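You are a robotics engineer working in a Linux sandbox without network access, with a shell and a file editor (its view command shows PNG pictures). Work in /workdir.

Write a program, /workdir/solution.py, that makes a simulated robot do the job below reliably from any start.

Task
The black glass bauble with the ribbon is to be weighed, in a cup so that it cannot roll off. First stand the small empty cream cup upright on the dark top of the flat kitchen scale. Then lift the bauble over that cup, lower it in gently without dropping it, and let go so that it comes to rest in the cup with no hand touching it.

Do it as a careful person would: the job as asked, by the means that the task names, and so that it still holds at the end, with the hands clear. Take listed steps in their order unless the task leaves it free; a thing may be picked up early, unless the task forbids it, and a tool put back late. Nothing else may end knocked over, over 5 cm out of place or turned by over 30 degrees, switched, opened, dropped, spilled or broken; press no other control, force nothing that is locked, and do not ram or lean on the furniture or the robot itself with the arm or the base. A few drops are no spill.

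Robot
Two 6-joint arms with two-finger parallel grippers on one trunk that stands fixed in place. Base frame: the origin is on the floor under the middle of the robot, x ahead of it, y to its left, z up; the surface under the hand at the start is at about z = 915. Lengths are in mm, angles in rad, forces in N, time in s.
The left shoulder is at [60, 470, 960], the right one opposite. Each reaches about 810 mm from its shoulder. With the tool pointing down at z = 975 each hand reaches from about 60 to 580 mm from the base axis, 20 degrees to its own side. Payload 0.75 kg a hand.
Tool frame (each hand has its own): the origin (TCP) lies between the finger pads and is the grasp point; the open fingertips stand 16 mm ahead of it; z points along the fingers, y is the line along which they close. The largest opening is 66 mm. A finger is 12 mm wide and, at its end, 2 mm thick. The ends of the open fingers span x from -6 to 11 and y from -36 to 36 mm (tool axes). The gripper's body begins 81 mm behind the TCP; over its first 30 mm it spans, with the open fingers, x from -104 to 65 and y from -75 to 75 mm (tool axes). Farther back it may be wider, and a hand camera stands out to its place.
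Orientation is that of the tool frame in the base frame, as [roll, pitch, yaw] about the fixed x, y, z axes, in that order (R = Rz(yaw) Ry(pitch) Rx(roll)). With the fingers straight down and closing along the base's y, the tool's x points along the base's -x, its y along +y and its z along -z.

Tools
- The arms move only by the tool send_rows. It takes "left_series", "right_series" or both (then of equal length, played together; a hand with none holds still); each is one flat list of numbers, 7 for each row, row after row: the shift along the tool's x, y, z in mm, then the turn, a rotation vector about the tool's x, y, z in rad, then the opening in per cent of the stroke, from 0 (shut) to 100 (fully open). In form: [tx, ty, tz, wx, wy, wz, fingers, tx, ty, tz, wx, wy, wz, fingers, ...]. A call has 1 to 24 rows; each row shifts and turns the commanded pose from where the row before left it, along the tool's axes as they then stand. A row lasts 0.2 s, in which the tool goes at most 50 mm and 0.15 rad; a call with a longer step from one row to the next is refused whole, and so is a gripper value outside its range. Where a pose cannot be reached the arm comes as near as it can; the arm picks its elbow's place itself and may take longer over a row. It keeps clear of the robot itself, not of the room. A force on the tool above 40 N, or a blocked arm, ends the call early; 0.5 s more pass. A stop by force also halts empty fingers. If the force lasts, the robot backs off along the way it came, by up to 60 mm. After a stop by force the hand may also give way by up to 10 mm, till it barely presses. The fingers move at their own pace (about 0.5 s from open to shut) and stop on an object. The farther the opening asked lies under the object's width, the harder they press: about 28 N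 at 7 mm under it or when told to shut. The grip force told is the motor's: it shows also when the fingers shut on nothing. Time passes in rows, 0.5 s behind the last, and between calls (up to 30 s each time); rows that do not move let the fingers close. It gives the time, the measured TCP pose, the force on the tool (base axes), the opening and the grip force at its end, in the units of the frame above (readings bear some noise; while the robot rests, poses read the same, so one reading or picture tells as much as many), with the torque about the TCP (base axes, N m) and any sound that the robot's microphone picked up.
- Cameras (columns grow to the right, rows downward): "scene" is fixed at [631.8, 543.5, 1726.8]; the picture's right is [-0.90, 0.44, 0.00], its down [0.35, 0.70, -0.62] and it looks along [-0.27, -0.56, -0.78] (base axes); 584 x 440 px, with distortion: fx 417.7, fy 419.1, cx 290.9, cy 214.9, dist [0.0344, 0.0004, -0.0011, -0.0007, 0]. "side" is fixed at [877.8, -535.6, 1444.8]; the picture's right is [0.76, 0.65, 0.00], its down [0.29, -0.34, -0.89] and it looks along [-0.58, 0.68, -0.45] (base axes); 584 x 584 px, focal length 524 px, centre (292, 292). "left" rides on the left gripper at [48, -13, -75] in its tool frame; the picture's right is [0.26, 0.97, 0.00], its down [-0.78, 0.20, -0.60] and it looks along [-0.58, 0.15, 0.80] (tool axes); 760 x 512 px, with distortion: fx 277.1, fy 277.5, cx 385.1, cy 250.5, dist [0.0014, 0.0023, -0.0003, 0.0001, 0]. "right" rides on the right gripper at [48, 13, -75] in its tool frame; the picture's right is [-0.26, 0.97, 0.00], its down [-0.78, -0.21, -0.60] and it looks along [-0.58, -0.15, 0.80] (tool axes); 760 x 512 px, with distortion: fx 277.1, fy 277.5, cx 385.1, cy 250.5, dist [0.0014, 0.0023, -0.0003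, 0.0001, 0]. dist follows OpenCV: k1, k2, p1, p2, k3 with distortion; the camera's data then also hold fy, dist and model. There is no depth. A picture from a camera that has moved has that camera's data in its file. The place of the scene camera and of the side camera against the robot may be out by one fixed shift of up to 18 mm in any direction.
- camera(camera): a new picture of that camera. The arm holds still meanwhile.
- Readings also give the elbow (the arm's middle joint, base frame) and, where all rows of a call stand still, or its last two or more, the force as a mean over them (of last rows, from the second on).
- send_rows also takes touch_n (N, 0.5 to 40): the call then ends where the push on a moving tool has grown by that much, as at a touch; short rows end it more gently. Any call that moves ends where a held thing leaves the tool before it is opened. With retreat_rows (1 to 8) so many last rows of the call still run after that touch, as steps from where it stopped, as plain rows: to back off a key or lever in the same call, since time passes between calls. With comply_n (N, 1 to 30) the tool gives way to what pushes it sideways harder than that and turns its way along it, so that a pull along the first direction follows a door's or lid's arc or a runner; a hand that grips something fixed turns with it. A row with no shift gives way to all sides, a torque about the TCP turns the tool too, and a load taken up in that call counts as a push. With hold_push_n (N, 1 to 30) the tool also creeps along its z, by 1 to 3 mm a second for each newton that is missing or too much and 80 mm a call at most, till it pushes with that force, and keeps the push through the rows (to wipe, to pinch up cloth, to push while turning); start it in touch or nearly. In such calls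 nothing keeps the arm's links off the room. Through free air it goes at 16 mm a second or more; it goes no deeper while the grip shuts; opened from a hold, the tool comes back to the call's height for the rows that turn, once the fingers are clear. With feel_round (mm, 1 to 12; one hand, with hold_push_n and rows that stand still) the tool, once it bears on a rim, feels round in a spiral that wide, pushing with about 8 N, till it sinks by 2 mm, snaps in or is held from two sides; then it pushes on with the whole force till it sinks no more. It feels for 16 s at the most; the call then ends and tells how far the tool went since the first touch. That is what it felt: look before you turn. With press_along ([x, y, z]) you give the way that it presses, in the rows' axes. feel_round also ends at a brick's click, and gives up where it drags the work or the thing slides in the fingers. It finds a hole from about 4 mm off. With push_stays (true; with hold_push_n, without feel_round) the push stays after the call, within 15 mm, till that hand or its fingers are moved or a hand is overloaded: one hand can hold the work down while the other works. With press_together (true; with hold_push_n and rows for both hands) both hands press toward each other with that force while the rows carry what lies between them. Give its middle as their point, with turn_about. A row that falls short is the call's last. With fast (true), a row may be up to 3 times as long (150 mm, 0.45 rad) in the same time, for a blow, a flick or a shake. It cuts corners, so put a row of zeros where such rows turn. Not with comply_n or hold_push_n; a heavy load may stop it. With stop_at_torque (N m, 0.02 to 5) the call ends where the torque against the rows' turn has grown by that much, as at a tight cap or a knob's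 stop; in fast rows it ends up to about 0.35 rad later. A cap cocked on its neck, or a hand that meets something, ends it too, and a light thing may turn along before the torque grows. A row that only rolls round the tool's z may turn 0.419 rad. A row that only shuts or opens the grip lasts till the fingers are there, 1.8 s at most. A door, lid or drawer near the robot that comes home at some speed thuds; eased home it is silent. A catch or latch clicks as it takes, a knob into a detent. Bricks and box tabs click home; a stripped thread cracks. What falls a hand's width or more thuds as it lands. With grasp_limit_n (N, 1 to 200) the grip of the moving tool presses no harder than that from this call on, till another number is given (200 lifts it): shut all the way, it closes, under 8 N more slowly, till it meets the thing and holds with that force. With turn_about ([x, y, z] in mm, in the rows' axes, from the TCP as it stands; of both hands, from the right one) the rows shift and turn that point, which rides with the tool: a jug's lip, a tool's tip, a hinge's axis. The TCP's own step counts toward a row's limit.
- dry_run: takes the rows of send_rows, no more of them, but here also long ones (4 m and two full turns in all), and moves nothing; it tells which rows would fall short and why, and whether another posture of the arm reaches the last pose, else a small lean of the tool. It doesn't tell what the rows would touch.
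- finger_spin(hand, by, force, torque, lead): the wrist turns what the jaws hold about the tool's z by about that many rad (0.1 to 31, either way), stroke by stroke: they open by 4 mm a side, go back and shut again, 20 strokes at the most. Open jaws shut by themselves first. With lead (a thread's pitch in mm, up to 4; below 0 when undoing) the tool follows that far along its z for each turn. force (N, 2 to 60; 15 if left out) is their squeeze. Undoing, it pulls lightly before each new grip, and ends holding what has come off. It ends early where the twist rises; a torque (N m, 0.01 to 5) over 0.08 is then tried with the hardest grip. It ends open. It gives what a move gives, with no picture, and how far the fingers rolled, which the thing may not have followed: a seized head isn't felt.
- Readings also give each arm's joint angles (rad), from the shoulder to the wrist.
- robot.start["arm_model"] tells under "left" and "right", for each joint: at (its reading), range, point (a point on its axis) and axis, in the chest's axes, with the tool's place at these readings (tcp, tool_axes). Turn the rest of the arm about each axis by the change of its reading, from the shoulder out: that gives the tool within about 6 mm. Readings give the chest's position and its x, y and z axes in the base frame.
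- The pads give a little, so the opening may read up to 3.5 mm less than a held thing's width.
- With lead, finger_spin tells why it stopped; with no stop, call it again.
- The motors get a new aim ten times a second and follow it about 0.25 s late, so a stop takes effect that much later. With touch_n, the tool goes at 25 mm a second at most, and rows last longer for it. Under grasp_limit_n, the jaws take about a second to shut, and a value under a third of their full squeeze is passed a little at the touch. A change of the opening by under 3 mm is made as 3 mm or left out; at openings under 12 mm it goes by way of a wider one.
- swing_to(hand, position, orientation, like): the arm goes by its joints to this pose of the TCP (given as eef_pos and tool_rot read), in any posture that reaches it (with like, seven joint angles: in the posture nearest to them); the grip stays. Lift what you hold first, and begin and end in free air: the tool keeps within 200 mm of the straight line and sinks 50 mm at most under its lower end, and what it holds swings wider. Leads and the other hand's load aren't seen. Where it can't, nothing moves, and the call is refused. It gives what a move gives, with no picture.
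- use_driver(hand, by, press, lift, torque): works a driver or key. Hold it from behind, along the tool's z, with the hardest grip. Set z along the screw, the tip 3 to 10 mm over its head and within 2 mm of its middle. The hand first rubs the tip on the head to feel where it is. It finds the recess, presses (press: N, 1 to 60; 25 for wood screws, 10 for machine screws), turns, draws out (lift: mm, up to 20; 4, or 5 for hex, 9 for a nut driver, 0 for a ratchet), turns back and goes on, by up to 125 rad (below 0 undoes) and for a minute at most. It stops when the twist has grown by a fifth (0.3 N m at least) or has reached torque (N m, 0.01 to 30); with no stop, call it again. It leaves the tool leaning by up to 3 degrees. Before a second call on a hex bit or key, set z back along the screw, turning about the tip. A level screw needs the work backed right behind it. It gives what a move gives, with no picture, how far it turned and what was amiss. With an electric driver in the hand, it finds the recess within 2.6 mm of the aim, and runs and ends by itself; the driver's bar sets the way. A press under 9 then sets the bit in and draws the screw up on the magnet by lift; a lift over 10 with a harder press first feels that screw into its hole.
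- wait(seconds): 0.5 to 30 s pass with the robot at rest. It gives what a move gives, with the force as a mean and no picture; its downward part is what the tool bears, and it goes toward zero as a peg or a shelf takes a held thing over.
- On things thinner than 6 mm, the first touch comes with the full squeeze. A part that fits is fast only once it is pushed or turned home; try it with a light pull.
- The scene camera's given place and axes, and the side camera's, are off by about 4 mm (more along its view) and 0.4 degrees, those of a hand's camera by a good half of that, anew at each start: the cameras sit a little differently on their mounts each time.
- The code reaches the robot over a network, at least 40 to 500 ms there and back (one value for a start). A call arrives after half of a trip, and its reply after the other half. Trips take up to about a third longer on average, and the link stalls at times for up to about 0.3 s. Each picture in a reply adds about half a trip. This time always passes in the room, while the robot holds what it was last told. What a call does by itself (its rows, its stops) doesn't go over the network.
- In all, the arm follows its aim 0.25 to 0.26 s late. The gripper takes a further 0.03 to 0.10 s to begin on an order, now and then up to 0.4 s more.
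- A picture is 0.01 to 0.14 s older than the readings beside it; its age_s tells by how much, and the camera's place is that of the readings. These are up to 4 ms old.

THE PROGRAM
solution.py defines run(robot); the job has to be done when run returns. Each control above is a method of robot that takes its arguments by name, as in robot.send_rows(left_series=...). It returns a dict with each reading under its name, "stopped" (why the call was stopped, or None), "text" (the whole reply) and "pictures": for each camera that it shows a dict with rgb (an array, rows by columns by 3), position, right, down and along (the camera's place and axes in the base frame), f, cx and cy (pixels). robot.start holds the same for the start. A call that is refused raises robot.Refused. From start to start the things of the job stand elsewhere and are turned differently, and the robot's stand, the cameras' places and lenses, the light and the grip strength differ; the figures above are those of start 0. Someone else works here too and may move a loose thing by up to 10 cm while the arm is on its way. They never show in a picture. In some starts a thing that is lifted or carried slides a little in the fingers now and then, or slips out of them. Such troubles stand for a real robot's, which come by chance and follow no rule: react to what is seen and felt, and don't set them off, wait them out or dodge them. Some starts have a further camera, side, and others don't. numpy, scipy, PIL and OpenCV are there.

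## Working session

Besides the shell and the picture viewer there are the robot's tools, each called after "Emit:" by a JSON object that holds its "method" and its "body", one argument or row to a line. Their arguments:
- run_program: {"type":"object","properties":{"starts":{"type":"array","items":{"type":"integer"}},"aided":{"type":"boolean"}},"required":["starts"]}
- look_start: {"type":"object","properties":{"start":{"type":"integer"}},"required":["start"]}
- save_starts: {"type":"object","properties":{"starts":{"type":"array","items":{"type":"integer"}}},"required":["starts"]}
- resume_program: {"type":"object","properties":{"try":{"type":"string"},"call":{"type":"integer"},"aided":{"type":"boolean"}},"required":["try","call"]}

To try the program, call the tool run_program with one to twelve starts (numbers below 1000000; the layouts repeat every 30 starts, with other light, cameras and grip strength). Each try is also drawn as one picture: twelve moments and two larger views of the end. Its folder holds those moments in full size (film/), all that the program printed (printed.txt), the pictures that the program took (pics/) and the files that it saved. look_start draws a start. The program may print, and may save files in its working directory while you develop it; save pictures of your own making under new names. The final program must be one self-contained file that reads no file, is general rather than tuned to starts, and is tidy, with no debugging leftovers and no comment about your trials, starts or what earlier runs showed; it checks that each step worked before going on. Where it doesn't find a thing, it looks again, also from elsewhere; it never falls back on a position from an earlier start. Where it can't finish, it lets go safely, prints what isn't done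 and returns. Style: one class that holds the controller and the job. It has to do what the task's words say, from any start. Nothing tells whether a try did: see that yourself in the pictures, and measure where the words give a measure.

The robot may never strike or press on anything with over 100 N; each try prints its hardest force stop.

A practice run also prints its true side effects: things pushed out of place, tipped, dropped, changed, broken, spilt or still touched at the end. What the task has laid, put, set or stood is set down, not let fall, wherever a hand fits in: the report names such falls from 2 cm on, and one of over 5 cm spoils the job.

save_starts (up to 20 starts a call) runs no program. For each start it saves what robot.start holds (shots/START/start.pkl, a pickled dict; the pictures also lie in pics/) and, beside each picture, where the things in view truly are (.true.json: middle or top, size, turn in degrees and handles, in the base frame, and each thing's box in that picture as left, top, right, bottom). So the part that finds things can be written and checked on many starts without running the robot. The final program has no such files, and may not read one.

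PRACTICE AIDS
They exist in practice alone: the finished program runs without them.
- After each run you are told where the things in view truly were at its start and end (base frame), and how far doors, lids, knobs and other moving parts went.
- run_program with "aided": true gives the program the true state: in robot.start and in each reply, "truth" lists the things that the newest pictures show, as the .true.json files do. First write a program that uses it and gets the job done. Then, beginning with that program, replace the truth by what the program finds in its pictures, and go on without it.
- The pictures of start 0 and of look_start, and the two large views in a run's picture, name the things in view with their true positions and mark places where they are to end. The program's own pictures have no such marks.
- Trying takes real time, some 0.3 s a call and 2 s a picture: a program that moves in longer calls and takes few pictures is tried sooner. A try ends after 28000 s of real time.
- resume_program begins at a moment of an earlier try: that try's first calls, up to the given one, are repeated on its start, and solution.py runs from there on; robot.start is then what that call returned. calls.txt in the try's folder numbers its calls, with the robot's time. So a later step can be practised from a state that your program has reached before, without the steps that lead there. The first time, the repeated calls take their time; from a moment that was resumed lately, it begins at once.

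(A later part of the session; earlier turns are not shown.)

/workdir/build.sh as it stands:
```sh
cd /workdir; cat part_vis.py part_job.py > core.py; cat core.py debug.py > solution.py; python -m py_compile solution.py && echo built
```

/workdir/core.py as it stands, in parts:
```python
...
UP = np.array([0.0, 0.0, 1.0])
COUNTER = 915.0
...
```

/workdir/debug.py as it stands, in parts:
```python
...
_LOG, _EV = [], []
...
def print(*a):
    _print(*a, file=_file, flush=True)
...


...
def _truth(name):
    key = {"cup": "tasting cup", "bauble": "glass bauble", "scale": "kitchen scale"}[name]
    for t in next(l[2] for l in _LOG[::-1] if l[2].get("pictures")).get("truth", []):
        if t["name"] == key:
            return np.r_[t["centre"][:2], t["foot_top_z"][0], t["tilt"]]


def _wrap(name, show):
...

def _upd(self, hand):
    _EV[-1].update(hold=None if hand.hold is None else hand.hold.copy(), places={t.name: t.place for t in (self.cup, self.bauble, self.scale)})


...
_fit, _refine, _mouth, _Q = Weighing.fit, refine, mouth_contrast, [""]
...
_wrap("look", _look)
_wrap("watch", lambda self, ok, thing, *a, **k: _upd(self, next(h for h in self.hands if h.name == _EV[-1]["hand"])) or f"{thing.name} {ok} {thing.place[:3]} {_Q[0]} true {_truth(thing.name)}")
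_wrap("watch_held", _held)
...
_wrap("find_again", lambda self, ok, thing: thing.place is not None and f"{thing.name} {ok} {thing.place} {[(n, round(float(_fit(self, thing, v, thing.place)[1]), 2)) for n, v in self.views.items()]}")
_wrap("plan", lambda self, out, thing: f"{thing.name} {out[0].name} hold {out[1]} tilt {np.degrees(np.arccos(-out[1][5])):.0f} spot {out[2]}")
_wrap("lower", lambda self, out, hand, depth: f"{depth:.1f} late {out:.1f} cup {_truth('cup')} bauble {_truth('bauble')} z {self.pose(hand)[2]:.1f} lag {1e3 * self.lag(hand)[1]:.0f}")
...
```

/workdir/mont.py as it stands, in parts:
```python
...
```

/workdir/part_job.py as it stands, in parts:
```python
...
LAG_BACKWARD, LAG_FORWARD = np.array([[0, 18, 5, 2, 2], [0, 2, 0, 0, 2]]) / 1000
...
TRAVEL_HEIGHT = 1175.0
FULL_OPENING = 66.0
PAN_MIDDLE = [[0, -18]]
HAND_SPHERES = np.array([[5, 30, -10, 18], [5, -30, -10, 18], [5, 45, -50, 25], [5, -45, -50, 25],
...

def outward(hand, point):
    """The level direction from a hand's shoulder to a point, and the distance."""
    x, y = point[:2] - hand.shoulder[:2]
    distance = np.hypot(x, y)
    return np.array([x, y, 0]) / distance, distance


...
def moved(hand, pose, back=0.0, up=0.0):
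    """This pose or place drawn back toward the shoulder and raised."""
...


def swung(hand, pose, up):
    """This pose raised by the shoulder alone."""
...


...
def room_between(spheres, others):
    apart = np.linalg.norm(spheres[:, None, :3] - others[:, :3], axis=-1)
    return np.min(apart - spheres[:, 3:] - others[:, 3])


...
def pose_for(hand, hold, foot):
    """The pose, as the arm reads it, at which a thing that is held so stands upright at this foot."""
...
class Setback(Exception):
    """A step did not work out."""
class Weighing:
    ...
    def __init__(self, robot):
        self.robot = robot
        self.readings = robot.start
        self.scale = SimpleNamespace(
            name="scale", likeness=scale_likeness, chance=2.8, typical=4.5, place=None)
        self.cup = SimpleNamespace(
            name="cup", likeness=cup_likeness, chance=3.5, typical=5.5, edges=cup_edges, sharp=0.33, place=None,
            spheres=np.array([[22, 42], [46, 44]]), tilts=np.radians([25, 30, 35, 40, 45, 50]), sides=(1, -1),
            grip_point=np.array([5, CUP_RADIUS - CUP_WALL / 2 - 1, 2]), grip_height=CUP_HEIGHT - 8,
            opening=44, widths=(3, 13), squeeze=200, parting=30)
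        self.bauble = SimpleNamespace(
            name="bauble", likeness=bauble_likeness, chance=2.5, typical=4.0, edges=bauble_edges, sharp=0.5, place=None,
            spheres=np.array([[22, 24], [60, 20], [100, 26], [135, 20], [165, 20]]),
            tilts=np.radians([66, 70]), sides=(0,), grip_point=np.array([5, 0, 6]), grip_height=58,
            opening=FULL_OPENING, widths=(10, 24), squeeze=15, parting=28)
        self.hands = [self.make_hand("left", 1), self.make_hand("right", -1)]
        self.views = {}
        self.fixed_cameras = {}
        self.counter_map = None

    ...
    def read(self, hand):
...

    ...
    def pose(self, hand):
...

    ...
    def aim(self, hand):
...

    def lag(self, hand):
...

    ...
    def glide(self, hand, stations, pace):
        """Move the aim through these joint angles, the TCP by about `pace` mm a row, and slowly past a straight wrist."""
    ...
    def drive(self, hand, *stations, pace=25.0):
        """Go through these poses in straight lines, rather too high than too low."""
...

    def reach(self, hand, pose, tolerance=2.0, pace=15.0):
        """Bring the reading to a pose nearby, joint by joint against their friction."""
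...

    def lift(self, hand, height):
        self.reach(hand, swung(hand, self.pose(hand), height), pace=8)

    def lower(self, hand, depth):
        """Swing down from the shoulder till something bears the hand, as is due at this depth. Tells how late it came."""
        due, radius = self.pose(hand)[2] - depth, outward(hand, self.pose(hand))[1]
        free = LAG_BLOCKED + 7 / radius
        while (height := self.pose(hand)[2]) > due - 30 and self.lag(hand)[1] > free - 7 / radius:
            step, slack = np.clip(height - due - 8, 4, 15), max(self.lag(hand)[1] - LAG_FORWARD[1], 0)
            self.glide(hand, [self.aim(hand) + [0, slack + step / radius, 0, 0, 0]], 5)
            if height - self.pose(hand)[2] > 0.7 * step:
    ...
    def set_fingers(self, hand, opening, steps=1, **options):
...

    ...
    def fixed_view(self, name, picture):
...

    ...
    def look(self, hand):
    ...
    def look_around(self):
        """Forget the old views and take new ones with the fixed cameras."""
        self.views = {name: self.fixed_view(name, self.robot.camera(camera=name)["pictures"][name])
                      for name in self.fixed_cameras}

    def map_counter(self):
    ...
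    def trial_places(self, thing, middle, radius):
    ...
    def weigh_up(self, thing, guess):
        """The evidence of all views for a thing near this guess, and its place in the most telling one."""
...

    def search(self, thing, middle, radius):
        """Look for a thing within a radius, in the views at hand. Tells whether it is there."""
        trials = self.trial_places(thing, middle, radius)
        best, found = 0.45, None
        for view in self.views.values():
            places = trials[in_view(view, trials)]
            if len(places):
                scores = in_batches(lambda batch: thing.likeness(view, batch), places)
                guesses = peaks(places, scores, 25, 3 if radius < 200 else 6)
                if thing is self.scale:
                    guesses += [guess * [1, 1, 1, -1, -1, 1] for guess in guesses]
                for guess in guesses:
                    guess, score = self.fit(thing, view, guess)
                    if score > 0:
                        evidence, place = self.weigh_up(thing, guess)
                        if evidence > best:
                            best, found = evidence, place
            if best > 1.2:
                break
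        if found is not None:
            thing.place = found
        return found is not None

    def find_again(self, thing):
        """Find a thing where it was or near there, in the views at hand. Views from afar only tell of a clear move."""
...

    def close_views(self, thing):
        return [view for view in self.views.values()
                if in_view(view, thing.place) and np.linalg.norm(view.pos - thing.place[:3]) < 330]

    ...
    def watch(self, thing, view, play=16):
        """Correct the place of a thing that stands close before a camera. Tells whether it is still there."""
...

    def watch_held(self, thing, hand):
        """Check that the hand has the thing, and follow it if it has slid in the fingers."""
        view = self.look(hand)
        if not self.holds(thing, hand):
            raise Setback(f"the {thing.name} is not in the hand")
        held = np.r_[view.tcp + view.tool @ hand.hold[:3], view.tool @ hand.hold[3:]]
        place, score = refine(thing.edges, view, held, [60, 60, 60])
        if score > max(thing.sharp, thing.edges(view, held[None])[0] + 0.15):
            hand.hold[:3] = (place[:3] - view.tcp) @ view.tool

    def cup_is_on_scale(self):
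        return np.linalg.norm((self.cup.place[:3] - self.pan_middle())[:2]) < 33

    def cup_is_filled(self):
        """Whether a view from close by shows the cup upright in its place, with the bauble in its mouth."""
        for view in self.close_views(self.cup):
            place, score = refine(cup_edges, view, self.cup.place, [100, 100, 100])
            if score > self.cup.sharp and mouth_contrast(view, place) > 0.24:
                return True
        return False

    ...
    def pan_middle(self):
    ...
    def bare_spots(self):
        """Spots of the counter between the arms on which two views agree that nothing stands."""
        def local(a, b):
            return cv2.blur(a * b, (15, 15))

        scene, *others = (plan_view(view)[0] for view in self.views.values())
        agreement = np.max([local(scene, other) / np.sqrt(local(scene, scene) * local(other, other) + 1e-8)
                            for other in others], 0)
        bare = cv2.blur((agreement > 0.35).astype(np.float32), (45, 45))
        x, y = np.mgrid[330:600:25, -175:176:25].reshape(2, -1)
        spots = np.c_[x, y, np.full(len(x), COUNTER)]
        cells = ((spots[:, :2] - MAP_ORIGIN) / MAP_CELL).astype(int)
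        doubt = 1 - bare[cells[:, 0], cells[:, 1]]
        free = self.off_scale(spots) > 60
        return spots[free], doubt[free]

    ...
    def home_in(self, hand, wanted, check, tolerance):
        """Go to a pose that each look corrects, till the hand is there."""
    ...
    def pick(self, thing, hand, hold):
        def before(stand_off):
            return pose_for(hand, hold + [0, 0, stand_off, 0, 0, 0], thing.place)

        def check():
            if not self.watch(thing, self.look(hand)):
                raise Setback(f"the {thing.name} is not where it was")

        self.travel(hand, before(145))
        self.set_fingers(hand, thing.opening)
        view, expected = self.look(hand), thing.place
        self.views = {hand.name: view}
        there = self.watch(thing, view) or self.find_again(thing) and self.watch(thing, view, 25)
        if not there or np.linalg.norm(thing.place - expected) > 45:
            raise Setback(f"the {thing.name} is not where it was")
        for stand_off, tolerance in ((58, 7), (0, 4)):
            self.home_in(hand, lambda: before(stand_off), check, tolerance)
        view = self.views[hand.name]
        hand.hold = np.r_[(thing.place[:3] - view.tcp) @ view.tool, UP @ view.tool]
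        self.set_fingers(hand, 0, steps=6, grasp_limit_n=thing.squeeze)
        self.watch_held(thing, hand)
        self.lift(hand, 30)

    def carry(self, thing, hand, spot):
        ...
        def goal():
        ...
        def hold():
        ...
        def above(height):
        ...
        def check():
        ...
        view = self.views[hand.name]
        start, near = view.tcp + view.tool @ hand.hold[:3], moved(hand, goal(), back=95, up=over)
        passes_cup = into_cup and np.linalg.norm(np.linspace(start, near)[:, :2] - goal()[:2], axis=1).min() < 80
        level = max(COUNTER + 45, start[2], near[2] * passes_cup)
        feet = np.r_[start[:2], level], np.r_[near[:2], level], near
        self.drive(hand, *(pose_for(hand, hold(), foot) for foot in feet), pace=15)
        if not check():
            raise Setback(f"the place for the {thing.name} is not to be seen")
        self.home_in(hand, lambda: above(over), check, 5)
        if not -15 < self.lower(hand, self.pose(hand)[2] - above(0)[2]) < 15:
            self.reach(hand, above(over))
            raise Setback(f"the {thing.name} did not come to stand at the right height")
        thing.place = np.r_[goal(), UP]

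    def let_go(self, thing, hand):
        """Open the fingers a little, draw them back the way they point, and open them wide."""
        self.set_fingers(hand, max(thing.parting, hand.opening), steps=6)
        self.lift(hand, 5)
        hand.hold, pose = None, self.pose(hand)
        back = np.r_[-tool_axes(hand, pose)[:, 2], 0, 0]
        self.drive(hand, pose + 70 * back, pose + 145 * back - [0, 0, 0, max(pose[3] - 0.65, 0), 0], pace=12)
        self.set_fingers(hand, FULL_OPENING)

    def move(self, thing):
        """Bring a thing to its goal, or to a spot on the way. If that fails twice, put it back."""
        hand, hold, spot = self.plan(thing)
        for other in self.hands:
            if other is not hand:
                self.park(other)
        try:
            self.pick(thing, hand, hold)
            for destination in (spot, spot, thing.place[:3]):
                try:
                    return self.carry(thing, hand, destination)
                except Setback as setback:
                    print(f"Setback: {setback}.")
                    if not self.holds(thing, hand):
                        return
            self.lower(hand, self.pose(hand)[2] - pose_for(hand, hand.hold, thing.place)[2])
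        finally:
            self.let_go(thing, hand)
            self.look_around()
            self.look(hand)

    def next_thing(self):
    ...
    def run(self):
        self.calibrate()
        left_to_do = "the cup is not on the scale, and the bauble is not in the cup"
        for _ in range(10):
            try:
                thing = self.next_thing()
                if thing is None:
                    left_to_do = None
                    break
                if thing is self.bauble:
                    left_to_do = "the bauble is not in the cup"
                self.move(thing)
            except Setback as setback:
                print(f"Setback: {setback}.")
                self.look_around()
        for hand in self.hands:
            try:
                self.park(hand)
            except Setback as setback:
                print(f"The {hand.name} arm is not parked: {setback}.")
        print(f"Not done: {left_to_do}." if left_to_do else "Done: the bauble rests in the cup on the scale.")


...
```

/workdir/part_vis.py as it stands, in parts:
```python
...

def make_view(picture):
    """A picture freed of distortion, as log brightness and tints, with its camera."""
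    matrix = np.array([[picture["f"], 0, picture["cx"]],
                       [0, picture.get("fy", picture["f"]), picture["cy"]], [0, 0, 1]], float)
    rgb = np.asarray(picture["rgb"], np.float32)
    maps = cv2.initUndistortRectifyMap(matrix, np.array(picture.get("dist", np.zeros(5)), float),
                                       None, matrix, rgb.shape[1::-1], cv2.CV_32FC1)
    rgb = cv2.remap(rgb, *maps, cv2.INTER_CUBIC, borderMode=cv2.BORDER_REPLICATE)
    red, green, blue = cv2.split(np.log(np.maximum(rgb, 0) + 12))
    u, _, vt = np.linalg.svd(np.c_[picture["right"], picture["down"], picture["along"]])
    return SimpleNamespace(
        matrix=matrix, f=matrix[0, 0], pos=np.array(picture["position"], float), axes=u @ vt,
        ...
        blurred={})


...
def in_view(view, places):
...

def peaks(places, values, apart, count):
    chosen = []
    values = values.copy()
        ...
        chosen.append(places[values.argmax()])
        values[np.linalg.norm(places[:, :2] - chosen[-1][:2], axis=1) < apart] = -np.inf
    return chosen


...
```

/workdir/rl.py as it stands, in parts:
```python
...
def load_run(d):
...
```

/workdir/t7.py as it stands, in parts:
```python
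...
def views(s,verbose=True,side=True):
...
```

View /workdir/runs/014_start59/film.png

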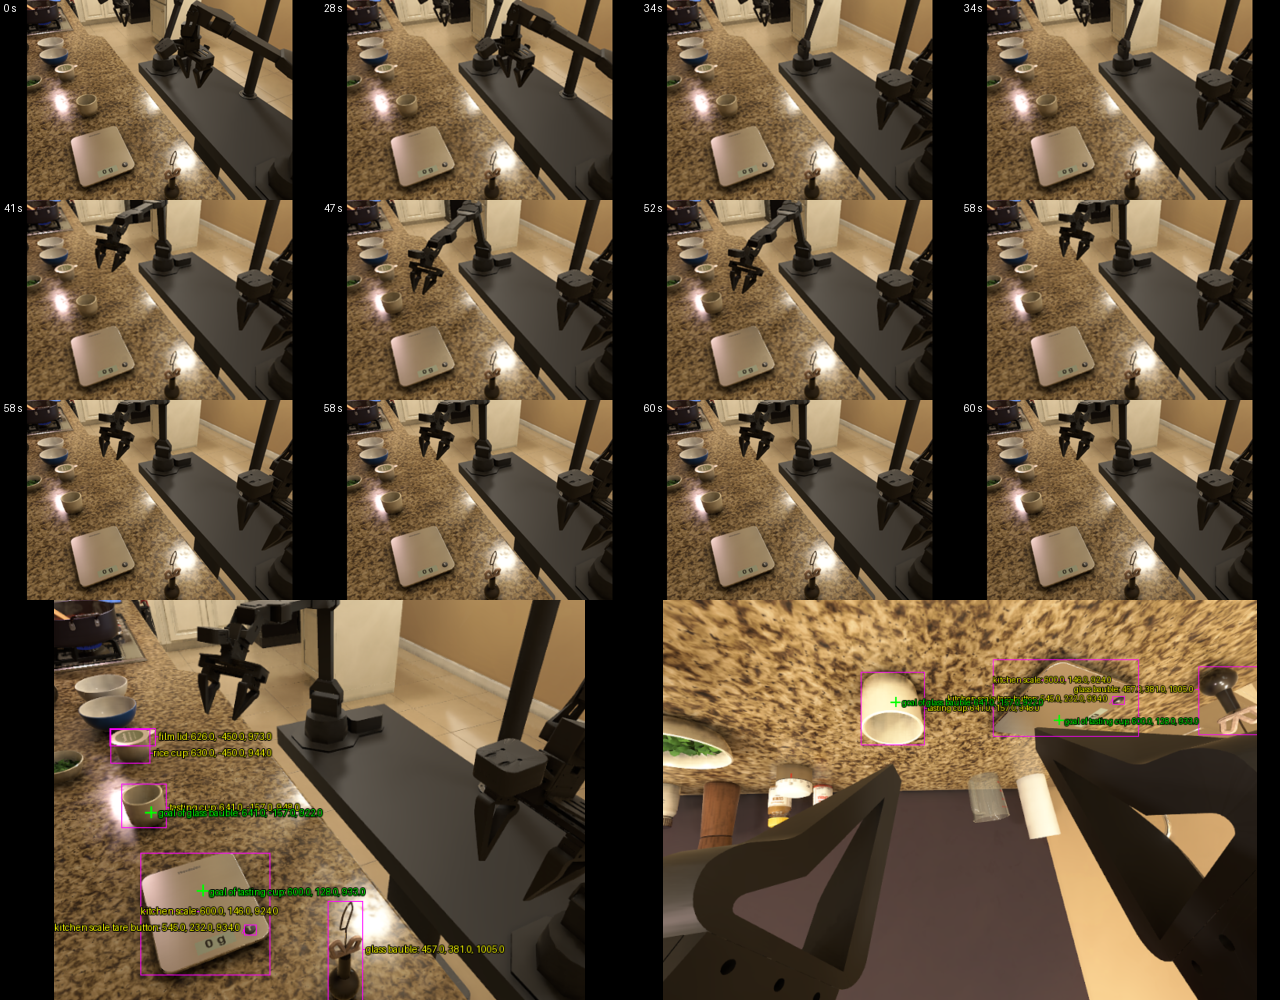

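```bash
cd /workdir && cat > t26.py <<'EOF'
# true place of the held thing in the (visually placed) tool frame over each carry
from rl import *
import re
for d in sorted(sum((glob.glob(f'runs/{p}_*') for p in sys.argv[1:]),[])):
    R=load_run(d[5:]);seq=[];out=[]
    for e in R.ev+[None]:
        if e is None or e['hold'] is None or e['opening']>26:
            if len(seq)>2:
                s=np.array(seq[1:]);out.append(f"{key[:6]} {np.round(s[-1]-s[0]).astype(int)}")
            seq=[];continue
        key='tasting cup' if abs(e['hold'][1])>20 else 'glass bauble'
        seq.append(e['hold'][:3].copy())
    print(d[5:],' | '.join(out))
EOF
OMP_NUM_THREADS=1 python t26.py 009 013 014
```

```text
009_start30 tastin [0 0 0] | tastin [-1  0  0] | glass  [0 0 0]
009_start31 tastin [0 0 0] | glass  [0 0 0]
009_start32 tastin [0 0 0]
009_start34 tastin [0 0 0] | glass  [-1  0  1]
009_start35 tastin [0 0 0] | glass  [-1  0 -1]
009_start36 tastin [ 1 -2  1] | glass  [0 0 0]
009_start37 tastin [0 2 0] | glass  [0 0 0]
009_start38 tastin [0 0 0] | glass  [-1  0 -4]
009_start39 tastin [0 0 0] | glass  [0 0 0]
009_start40 tastin [0 0 0] | tastin [0 0 0] | glass  [0 0 0]
013_start32 tastin [0 1 1] | glass  [0 0 0]
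013_start41 tastin [0 0 0] | glass  [0 0 0]
013_start42 tastin [1 0 1] | glass  [ 0  2 -1]
013_start43 tastin [0 0 0] | glass  [0 0 0]
013_start44 tastin [0 0 0] | tastin [0 0 2] | glass  [0 0 0]
013_start45 tastin [0 0 0] | glass  [0 0 0]
013_start46 tastin [ 0 -1  0] | glass  [0 0 0] | glass  [0 0 0]
013_start47 tastin [3 0 5] | glass  [0 0 0]
013_start48 tastin [0 0 0] | glass  [0 0 0]
013_start49 tastin [0 0 0] | tastin [0 0 0] | glass  [0 0 0]
013_start50 tastin [0 0 0] | glass  [0 0 0]
013_start51 tastin [0 0 0] | glass  [0 0 0] | glass  [0 0 0]
014_start52 tastin [0 0 0] | glass  [0 0 0] | glass  [0 0 0] | glass  [0 0 0]
014_start53 tastin [0 0 0] | glass  [ 1 -1  1] | glass  [0 0 0]
014_start54 tastin [0 0 0] | tastin [0 0 0] | glass  [0 0 0]
014_start55 tastin [0 0 0] | tastin [0 0 0] | glass  [-2  0 -1]
014_start56 tastin [0 1 0] | glass  [0 0 0] | glass  [0 0 0] | glass  [0 0 0] | glass  [-2  0  0]
014_start57 tastin [ 0 -1  1] | tastin [0 0 0] | tastin [0 0 0] | tastin [0 0 0] | tastin [0 0 0] | tastin [0 0 0] | tastin [0 0 0] | tastin [0 0 0]
014_start58 tastin [0 0 0] | glass  [2 1 1] | glass  [0 0 0]
014_start59 
014_start60 tastin [0 0 0] | tastin [0 0 0] | glass  [0 0 0]
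014_start61 tastin [0 0 0] | glass  [0 0 0]
014_start63 tastin [0 0 1] | glass  [0 1 0]
014_start64 tastin [ 0 -1  0] | glass  [0 0 0]
```

```bash
cd /workdir && python - <<'EOF'
s=open('part_job.py').read()
def rep(a,b,n=1):
    global s
    assert s.count(a)==n,(s.count(a),a)
    s=s.replace(a,b)

rep('''    def lift(self, hand, height):
        self.reach(hand, swung(hand, self.pose(hand), height), pace=8)
''','''    def lift(self, hand, height):
        """Swing up from the shoulder by at least this much, and never back down."""
        due, radius = self.pose(hand)[2] + height, outward(hand, self.pose(hand))[1]
        for _ in range(20):
            rest, slack = due - self.pose(hand)[2], max(LAG_BACKWARD[1] - self.lag(hand)[1], 0)
            if rest < 1:
                return
            self.glide(hand, [self.aim(hand) - [0, slack + max(rest, 6) / radius, 0, 0, 0]], 8)
        raise Setback(f"the {hand.name} hand does not come up")
''')

rep('''        """Forget the old views and take new ones with the fixed cameras."""
        self.views = {name: self.fixed_view(name, self.robot.camera(camera=name)["pictures"][name])
                      for name in self.fixed_cameras}
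''','''        """Take new views with all cameras."""
        self.views = {name: self.fixed_view(name, self.robot.camera(camera=name)["pictures"][name])
                      for name in self.fixed_cameras}
        for hand in self.hands:
            self.look(hand)
''')

rep('''    def search(self, thing, middle, radius):
        """Look for a thing within a radius, in the views at hand. Tells whether it is there."""
        trials = self.trial_places(thing, middle, radius)
        best, found = 0.45, None
''','''    def search(self, thing, middle, radius, needed=0.45):
        """Look for a thing within a radius, in the views at hand. Tells whether it is there."""
        trials = self.trial_places(thing, middle, radius)
        best, found = needed, None
''')

rep('''    def close_views(self, thing):
''','''    def follow(self, thing):
        """Keep the place of a thing that an arm may hide, unless the views clearly show it elsewhere."""
        evidence, place = self.weigh_up(thing, thing.place)
        if evidence < 0.6:
            self.search(thing, thing.place, 140, evidence + 0.8)
        elif np.linalg.norm(place - thing.place) > 8:
            thing.place = place

    def close_views(self, thing):
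''')

rep('''    def watch_held(self, thing, hand):
        """Check that the hand has the thing, and follow it if it has slid in the fingers."""
        view = self.look(hand)
        if not self.holds''','''    def watch_held(self, thing, hand, view):
        """Check that the hand has the thing, and follow it if it has slid in the fingers."""
        if not self.holds''')

rep('''                            for other in others], 0)
''','''                            for other in others], 0)
''')

rep('''        self.watch_held(thing, hand)
        self.lift(hand, 30)
''','''        self.watch_held(thing, hand, self.look(hand))
        self.lift(hand, 30)
''')

a=s.index("        def check():\n            found = True")
b=s.index("        self.home_in(hand, lambda: above(over), check, 5)")
s=s[:a]+'''        def check(first=False):
            self.look_around()
            view = self.views[hand.name]
            self.watch_held(thing, hand, view)
            if into_cup and first and not (self.watch(self.cup, view) or self.find_again(self.cup)):
                raise Setback("the cup is not to be seen")
            if spot is None and not first:
                del self.views[hand.name]
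                self.follow(self.cup if into_cup else self.scale)
            if into_cup and not self.cup_is_on_scale():
                raise Setback("the cup has left the scale")

        view = self.look(hand)
        self.watch_held(thing, hand, view)
        start, near = view.tcp + view.tool @ hand.hold[:3], moved(hand, goal(), back=100, up=over)
        aside = np.cross(UP, outward(hand, near)[0])
        near += into_cup * np.copysign(100, (start - near) @ aside) * aside
        passes_cup = into_cup and np.linalg.norm(np.linspace(start, near)[:, :2] - goal()[:2], axis=1).min() < 80
        level = max(COUNTER + 45, start[2], near[2] * passes_cup)
        feet = np.r_[start[:2], level], np.r_[near[:2], level], near
        self.drive(hand, *(pose_for(hand, hold(), foot) for foot in feet), pace=15)
        check(first=True)
'''+s[b:]

rep('''        """Open the fingers a little, draw them back the way they point, and open them wide."""
        self.set_fingers(hand, max(thing.parting, hand.opening), steps=6)
        self.lift(hand, 5)
''','''        """Open the fingers gently, as far as there is room, and draw them back the way they point."""
        self.set_fingers(hand, max(PARTING, hand.opening), steps=6)
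        if thing is self.cup or np.linalg.norm(self.pose(hand)[:2] - self.cup.place[:2]) > 60:
            self.set_fingers(hand, thing.opening, steps=2)
        self.lift(hand, 5)
''')
rep("FULL_OPENING = 66.0\n","FULL_OPENING, PARTING = 66.0, 28.0\n")
rep(", squeeze=200, parting=30)",", squeeze=200)")
rep(", squeeze=15, parting=28)",", squeeze=15)")
rep('''            self.let_go(thing, hand)
            self.look_around()
            self.look(hand)
''','''            self.let_go(thing, hand)
''')
rep('''                self.move(thing)
            except Setback as setback:
                print(f"Setback: {setback}.")
                self.look_around()
''','''                self.move(thing)
            except Setback as setback:
                print(f"Setback: {setback}.")
            self.look_around()
''')
open('part_job.py','w').write(s)
EOF
sed -n '/def next_thing/,$p' part_job.py; cat t17.py
```

```text
    def next_thing(self):
        """The thing that is to be moved next, or None once the job is done."""
        if self.cup.place is not None and self.cup_is_on_scale() and self.cup_is_filled():
            return None
        if self.cup.place is None or not (self.find_again(self.cup) and self.cup_is_on_scale()):
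            self.find(self.scale)
            self.find(self.cup)
        if not self.cup_is_on_scale():
            self.find_again(self.bauble) or self.search(self.bauble, np.zeros(2), np.inf)
            return self.cup
        self.find(self.bauble)
        return self.bauble

    def run(self):
        self.calibrate()
        left_to_do = "the cup is not on the scale, and the bauble is not in the cup"
        for _ in range(10):
            try:
                thing = self.next_thing()
                if thing is None:
                    left_to_do = None
                    break
                if thing is self.bauble:
                    left_to_do = "the bauble is not in the cup"
                self.move(thing)
            except Setback as setback:
                print(f"Setback: {setback}.")
            self.look_around()
        for hand in self.hands:
            try:
                self.park(hand)
            except Setback as setback:
                print(f"The {hand.name} arm is not parked: {setback}.")
        print(f"Not done: {left_to_do}." if left_to_do else "Done: the bauble rests in the cup on the scale.")


def run(robot):
    Weighing(robot).run()
# offline: survey + plan on saved starts
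import sys,time,types
from util import *
import core
from core import *
np.set_printoptions(precision=1,suppress=True,linewidth=200)
for s in range(int(sys.argv[1]),int(sys.argv[2]),int(sys.argv[3])):
    st=load(s);T=truth(s);t=time.time()
    if len(sys.argv)>4:del st['pictures']['side']
    J=Weighing(types.SimpleNamespace(start=st));J.calibrate();o=f'{s} {len(J.views)}'
    for th,k in((J.scale,'kitchen scale pan'),(J.cup,'tasting cup'),(J.bauble,'glass bauble')):
        ok=J.search(th,np.zeros(2),np.inf)
        o+=f' | {th.name} '+(f"{th.place[:2]-(T[k]['centre'][:2] if 'centre' in T[k] else np.add(T[k]['top'][:2],[0,18]))} {J.weigh_up(th,th.place)[0]:.1f}" if ok else 'MISSED')
    if J.scale.place[4]<.99:o+=' FLIP'
    t1=time.time()
    try:
        h,hold,spot=J.plan(J.cup);o+=f' || {h.name[0]} {np.degrees(np.arccos(-hold[5])):.0f} {hold[1]:.0f} {spot}'
        J.cup.place=np.r_[J.goal_for(J.cup,h),UP]
        h,hold,spot=J.plan(J.bauble);o+=f' {h.name[0]} {np.degrees(np.arccos(-hold[5])):.0f} {spot}'
    except Exception as e:o+=repr(e)
    print(o,'%.0f+%.0fs'%(t1-t,time.time()-t1),flush=True)
```

```bash
cd /workdir && python - <<'EOF'
s=open('part_job.py').read()
def rep(a,b,n=1):
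    global s
    assert s.count(a)==n,(s.count(a),a)
    s=s.replace(a,b)
rep('''        evidence, place = self.weigh_up(thing, thing.place)
        if evidence < 0.6:
            self.search(thing, thing.place, 140, evidence + 0.8)
        elif np.linalg.norm(place - thing.place) > 8:
            thing.place = place
''','''        evidence, _ = self.weigh_up(thing, thing.place)
        if evidence < 0.6:
            self.search(thing, thing.place, 140, evidence + 0.8)
''')
a=s.index("        def check(first=False):")
b=s.index("        view = self.look(hand)\n        self.watch_held(thing, hand, view)\n        start")
s=s[:a]+'''        def check():
            self.look_around()
            self.watch_held(thing, hand, self.views[hand.name])
            if spot is None:
                self.follow(self.cup if into_cup else self.scale)
            if into_cup and not self.cup_is_on_scale():
                raise Setback("the cup has left the scale")

'''+s[b:]
rep('''        check(first=True)
''','''        check()
        if into_cup and not (self.watch(self.cup, self.views[hand.name]) or self.find_again(self.cup)):
            raise Setback("the cup is not to be seen")
''')
rep('''        """Whether a view from close by shows the cup upright in its place, with the bauble in its mouth."""
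''','''        """Whether a view from close by shows the cup upright in its place, with the bauble in its mouth."""
        if self.bauble.place is not None and apart(self.bauble.place, self.cup.place) > 50:
            if self.weigh_up(self.bauble, self.bauble.place)[0] > 0.6:
                return False
''')
rep('''def outward(hand, point):''','''def apart(a, b):
    """The level distance between two places or poses."""
    return np.linalg.norm(a[..., :2] - b[:2], axis=-1)


def outward(hand, point):''')
rep('''    apart = np.linalg.norm(spheres[:, None, :3] - others[:, :3], axis=-1)
    return np.min(apart - spheres[:, 3:] - others[:, 3])''','''    distances = np.linalg.norm(spheres[:, None, :3] - others[:, :3], axis=-1)
    return np.min(distances - spheres[:, 3:] - others[:, 3])''')
rep("return np.linalg.norm((self.cup.place[:3] - self.pan_middle())[:2]) < 33","return apart(self.cup.place, self.pan_middle()) < 33")
rep("np.linalg.norm(np.linspace(start, near)[:, :2] - goal()[:2], axis=1).min() < 80","apart(np.linspace(start, near), goal()).min() < 80")
rep("np.linalg.norm(self.pose(hand)[:2] - self.cup.place[:2]) > 60","apart(self.pose(hand), self.cup.place) > 60")
open('part_job.py','w').write(s)
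s=open('part_vis.py').read()
rep('''def peaks(places, values, apart, count):''','''def peaks(places, values, spacing, count):''')
rep('''        values[np.linalg.norm(places[:, :2] - chosen[-1][:2], axis=1) < apart] = -np.inf''','''        values[apart(places, chosen[-1]) < spacing] = -np.inf''')
rep('''def make_view(picture):''','''def apart(a, b):
    """The level distance between places or poses."""
    return np.linalg.norm(a[..., :2] - b[:2], axis=-1)


def make_view(picture):''')
open('part_vis.py','w').write(s)
s=open('part_job.py').read()
rep('''def apart(a, b):
    """The level distance between two places or poses."""
    return np.linalg.norm(a[..., :2] - b[:2], axis=-1)


''','')
open('part_job.py','w').write(s)
s=open('debug.py').read()
rep('''def _upd(self, hand):
    _EV[-1].update(''','''def _upd(self, hand):
    next(e for e in _EV[::-1] if e["hand"] == hand.name).update(''')
rep('''_upd(self, next(h for h in self.hands if h.name == _EV[-1]["hand"]))''','''_upd(self, next(h for h in self.hands if self.views.get(h.name) is a[0]))''')
rep('''_wrap("plan",''','''_wrap("follow", lambda self, ok, thing: f"{thing.name} {thing.place} {[(n, round(float(_fit(self, thing, v, thing.place)[1]), 2)) for n, v in self.views.items() if in_view(v, thing.place)]}")
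_wrap("lift", lambda self, out, hand, h: f"{h} z {self.pose(hand)[2]:.1f} lag {1e3 * self.lag(hand)[1]:.0f}")
_wrap("plan",''')
rep('''    for t in next(l[2] for l in _LOG[::-1] if l[2].get("pictures")).get("truth", []):
        if t["name"] == key:
            return np.r_[t["centre"][:2], t["foot_top_z"][0], t["tilt"]]''','''    for l in [l for l in _LOG if l[2].get("pictures")][:-5:-1]:
        for t in l[2].get("truth", []):
            if t["name"] == key:
                return np.r_[t["centre"][:2], t["foot_top_z"][0], t["tilt"]]''')
open('debug.py','w').write(s)
EOF
sh build.sh
```

```text
built
```

Emit:
{"method": "run_program", "body": {
  "starts": [52,56,57,59,62,65],
  "aided": true
}}

```text
start 52: the program ran to its end; ended at 296 s after 149 calls; force stops 0; side effects: none; picture: runs/015_start52/film.png
truly, at the start (base frame, mm): tasting cup middle [534.0, -284.0, 948.0], turned -49.0 degrees; kitchen scale pan top [550.0, -106.0, 933.0], turned 180.0 degrees; glass bauble middle [430.0, 212.0, 1005.0], turned -48.0 degrees; kitchen scale tare button middle [495.0, -2.0, 934.0], slid to -0.0 (shut 0.0, open 2.0); kitchen scale middle [550.0, -88.0, 924.0], turned 180.0 degrees; film lid middle [576.0, -400.0, 973.0], its own corners [[550.0, -364.0, 972.0], [550.0, -436.0, 972.0], [610.0, -436.0, 972.0], [610.0, -364.0, 972.0]], 100% lying open; sponge middle [630.0, 490.0, 931.0]; rice cup middle [580.0, -400.0, 944.0], turned -90.0 degrees
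truly, at the end (base frame, mm): tasting cup middle [550.0, -105.0, 966.0], turned -35.0 degrees; kitchen scale pan top [550.0, -106.0, 933.0], turned 180.0 degrees; glass bauble middle [581.0, -85.0, 1018.0], turned -74.0 degrees; film lid middle [576.0, -400.0, 973.0], its own corners [[550.0, -364.0, 972.0], [550.0, -436.0, 972.0], [610.0, -436.0, 972.0], [610.0, -364.0, 972.0]], 100% lying open; rice cup middle [580.0, -400.0, 944.0], turned -90.0 degrees; cereal bowl middle [610.0, -590.0, 949.0], turned 180.0 degrees; sponge middle [630.0, 490.0, 931.0]
truly, parts that move: kitchen scale tare button slides from 0 (shut) to 2 (open) mm: -0 at the start, -0 to -0 on the way, -0 at the end; cutlery drawer slides from 0 (shut) to 410 (open) mm: 0 at the start, 0 to 0 on the way, 0 at the end; dial turns from 0 (shut) to 355 (open) degrees: 0 at the start, 0 to 0 on the way, 0 at the end
Done: the bauble rests in the cup on the scale.
real 536 clock 296.4 calls 149

start 56: the program ran to its end; ended at 179 s after 106 calls; force stops 0; side effects: none; picture: runs/015_start56/film.png
truly, at the start (base frame, mm): tasting cup middle [480.0, -330.0, 948.0], turned -126.0 degrees; kitchen scale pan top [596.0, -168.0, 933.0], turned 180.0 degrees; glass bauble middle [459.0, 158.0, 1005.0], turned -8.0 degrees; kitchen scale tare button middle [541.0, -64.0, 934.0], slid to -0.0 (shut 0.0, open 2.0); kitchen scale middle [596.0, -150.0, 924.0], turned 180.0 degrees
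truly, at the end (base frame, mm): tasting cup middle [597.0, -168.0, 966.0], turned -114.0 degrees; kitchen scale pan top [596.0, -168.0, 933.0], turned -180.0 degrees; glass bauble middle [630.0, -152.0, 1019.0], turned -38.0 degrees; film lid middle [576.0, -600.0, 973.0], its own corners [[550.0, -564.0, 972.0], [550.0, -636.0, 972.0], [610.0, -636.0, 972.0], [610.0, -564.0, 972.0]], 100% lying open; rice cup middle [580.0, -600.0, 944.0], turned -90.0 degrees
truly, parts that move: kitchen scale tare button slides from 0 (shut) to 2 (open) mm: -0 at the start, -0 to -0 on the way, -0 at the end; dial turns from 0 (shut) to 355 (open) degrees: 0 at the start, 0 to 0 on the way, 0 at the end
Done: the bauble rests in the cup on the scale.
real 334 clock 179.0 calls 106

start 57: the program ran to its end; ended at 229 s after 117 calls; force stops 0; side effects: none; picture: runs/015_start57/film.png
truly, at the start (base frame, mm): tasting cup middle [523.0, -300.0, 948.0], turned 98.0 degrees; kitchen scale pan top [550.0, -77.0, 933.0], turned 180.0 degrees; glass bauble middle [403.0, 50.0, 1005.0], turned 5.0 degrees; film lid middle [576.0, -700.0, 973.0], its own corners [[550.0, -664.0, 972.0], [550.0, -736.0, 972.0], [610.0, -736.0, 972.0], [610.0, -664.0, 972.0]], 100% lying open
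truly, at the end (base frame, mm): tasting cup middle [558.0, -67.0, 966.0], turned 114.0 degrees; kitchen scale pan top [550.0, -77.0, 933.0], turned 180.0 degrees; glass bauble middle [588.0, -46.0, 1021.0], turned -18.0 degrees; film lid middle [576.0, -700.0, 973.0], its own corners [[550.0, -664.0, 972.0], [550.0, -736.0, 972.0], [610.0, -736.0, 972.0], [610.0, -664.0, 972.0]], 100% lying open; rice cup middle [580.0, -700.0, 944.0], turned -90.0 degrees
truly, parts that move: kitchen scale tare button slides from 0 (shut) to 2 (open) mm: -0 at the start, -0 to -0 on the way, -0 at the end; linen drawer slides from 0 (shut) to 410 (open) mm: 0 at the start, 0 to 0 on the way, 0 at the end
Done: the bauble rests in the cup on the scale.
real 442 clock 229.0 calls 117

start 59: the program ran to its end; ended at 297 s after 169 calls; force stops 0; side effects: none; picture: runs/015_start59/film.png
truly, at the start (base frame, mm): tasting cup middle [589.0, -109.0, 948.0], turned -133.0 degrees; kitchen scale pan top [600.0, 128.0, 933.0], turned 180.0 degrees; glass bauble middle [457.0, 381.0, 1005.0], turned 127.0 degrees; kitchen scale tare button middle [545.0, 232.0, 934.0], slid to -0.0 (shut 0.0, open 2.0); film lid middle [626.0, -450.0, 973.0], its own corners [[600.0, -414.0, 972.0], [600.0, -486.0, 972.0], [660.0, -486.0, 972.0], [660.0, -414.0, 972.0]], 100% lying open; kitchen scale middle [600.0, 146.0, 924.0], turned 180.0 degrees; rice cup middle [630.0, -450.0, 944.0], turned -90.0 degrees
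truly, at the end (base frame, mm): tasting cup middle [609.0, 126.0, 966.0], turned -105.0 degrees; kitchen scale pan top [600.0, 128.0, 933.0], turned 180.0 degrees; glass bauble middle [641.0, 108.0, 1021.0], turned 104.0 degrees; film lid middle [626.0, -450.0, 973.0], its own corners [[600.0, -414.0, 972.0], [600.0, -486.0, 972.0], [660.0, -486.0, 972.0], [660.0, -414.0, 972.0]], 100% lying open; rice cup middle [630.0, -450.0, 944.0], turned -90.0 degrees; kitchen scale tare button middle [545.0, 232.0, 934.0], slid to -0.0 (shut 0.0, open 2.0); sponge middle [680.0, 440.0, 931.0]
truly, parts that move: kitchen scale tare button slides from 0 (shut) to 2 (open) mm: -0 at the start, -0 to -0 on the way, -0 at the end; linen drawer slides from 0 (shut) to 410 (open) mm: 0 at the start, 0 to 0 on the way, 0 at the end
Setback: the cup is not where it was.
Done: the bauble rests in the cup on the scale.
real 560 clock 297.2 calls 169

start 62: the program ran to its end; ended at 176 s after 101 calls; force stops 0; side effects: none; picture: runs/015_start62/film.png
truly, at the start (base frame, mm): tasting cup middle [464.0, -268.0, 948.0], turned 158.0 degrees; kitchen scale pan top [510.0, -68.0, 933.0], turned 180.0 degrees; glass bauble middle [432.0, 262.0, 1005.0], turned 38.0 degrees; kitchen scale middle [510.0, -50.0, 924.0], turned 180.0 degrees; kitchen scale tare button middle [455.0, 36.0, 934.0], slid to -0.0 (shut 0.0, open 2.0)
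truly, at the end (base frame, mm): tasting cup middle [497.0, -50.0, 966.0], turned 175.0 degrees; kitchen scale pan top [510.0, -68.0, 933.0], turned 180.0 degrees; glass bauble middle [524.0, -73.0, 1023.0], turned 17.0 degrees; film lid middle [676.0, -500.0, 973.0], its own corners [[650.0, -464.0, 972.0], [650.0, -536.0, 972.0], [710.0, -536.0, 972.0], [710.0, -464.0, 972.0]], 100% lying open; rice cup middle [680.0, -500.0, 944.0], turned -90.0 degrees
truly, parts that move: kitchen scale tare button slides from 0 (shut) to 2 (open) mm: -0 at the start, -0 to -0 on the way, -0 at the end; linen drawer slides from 0 (shut) to 410 (open) mm: 0 at the start, 0 to 0 on the way, 0 at the end
Done: the bauble rests in the cup on the scale.
real 333 clock 176.2 calls 101

start 65: the program ran to its end; ended at 857 s after 505 calls; force stops 0; side effects: none; picture: runs/015_start65/film.png
truly, at the start (base frame, mm): tasting cup middle [506.0, -302.0, 948.0], turned 49.0 degrees; kitchen scale pan top [469.0, -118.0, 933.0], turned 180.0 degrees; glass bauble middle [450.0, 100.0, 1005.0], turned 105.0 degrees; kitchen scale middle [469.0, -100.0, 924.0], turned 180.0 degrees; kitchen scale tare button middle [414.0, -14.0, 934.0], slid to -0.0 (shut 0.0, open 2.0); sponge middle [630.0, 340.0, 931.0]
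truly, at the end (base frame, mm): tasting cup middle [458.0, -99.0, 966.0], turned 75.0 degrees; kitchen scale pan top [469.0, -118.0, 933.0], turned 180.0 degrees; glass bauble middle [464.0, 85.0, 1005.0], turned 102.0 degrees; film lid middle [576.0, -550.0, 973.0], its own corners [[550.0, -514.0, 972.0], [550.0, -586.0, 972.0], [610.0, -586.0, 972.0], [610.0, -514.0, 972.0]], 100% lying open; rice cup middle [580.0, -550.0, 944.0], turned -90.0 degrees; sponge middle [630.0, 340.0, 931.0]
truly, parts that move: kitchen scale tare button slides from 0 (shut) to 2 (open) mm: -0 at the start, -0 to -0 on the way, -0 at the end; dial turns from 0 (shut) to 355 (open) degrees: 0 at the start, 0 to 0 on the way, 0 at the end
Setback: the cup is not where it was.
Setback: the cup is not to be seen.
Setback: the cup is not to be seen.
Setback: the cup is not to be seen.
Setback: the cup is not to be seen.
Setback: the cup is not to be seen.
Setback: the cup is not to be seen.
Setback: the cup is not to be seen.
Setback: the cup is not to be seen.
Setback: the cup is not to be seen.
Setback: the cup is not to be seen.
Setback: the cup is not to be seen.
Setback: the cup is not to be seen.
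   !! short 361 ["row 24 (row 24: the arm can't take that pose from this posture; short by 3.0 mm and 0.0 rad)"]
Setback: the cup is not to be seen.
Setback: the cup is not to be seen.
Setback: the cup is not to be seen.
Setback: the cup is not to be seen.
Not done: the bauble is not in the cup.
real 1530 clock 857.1 calls 505
```

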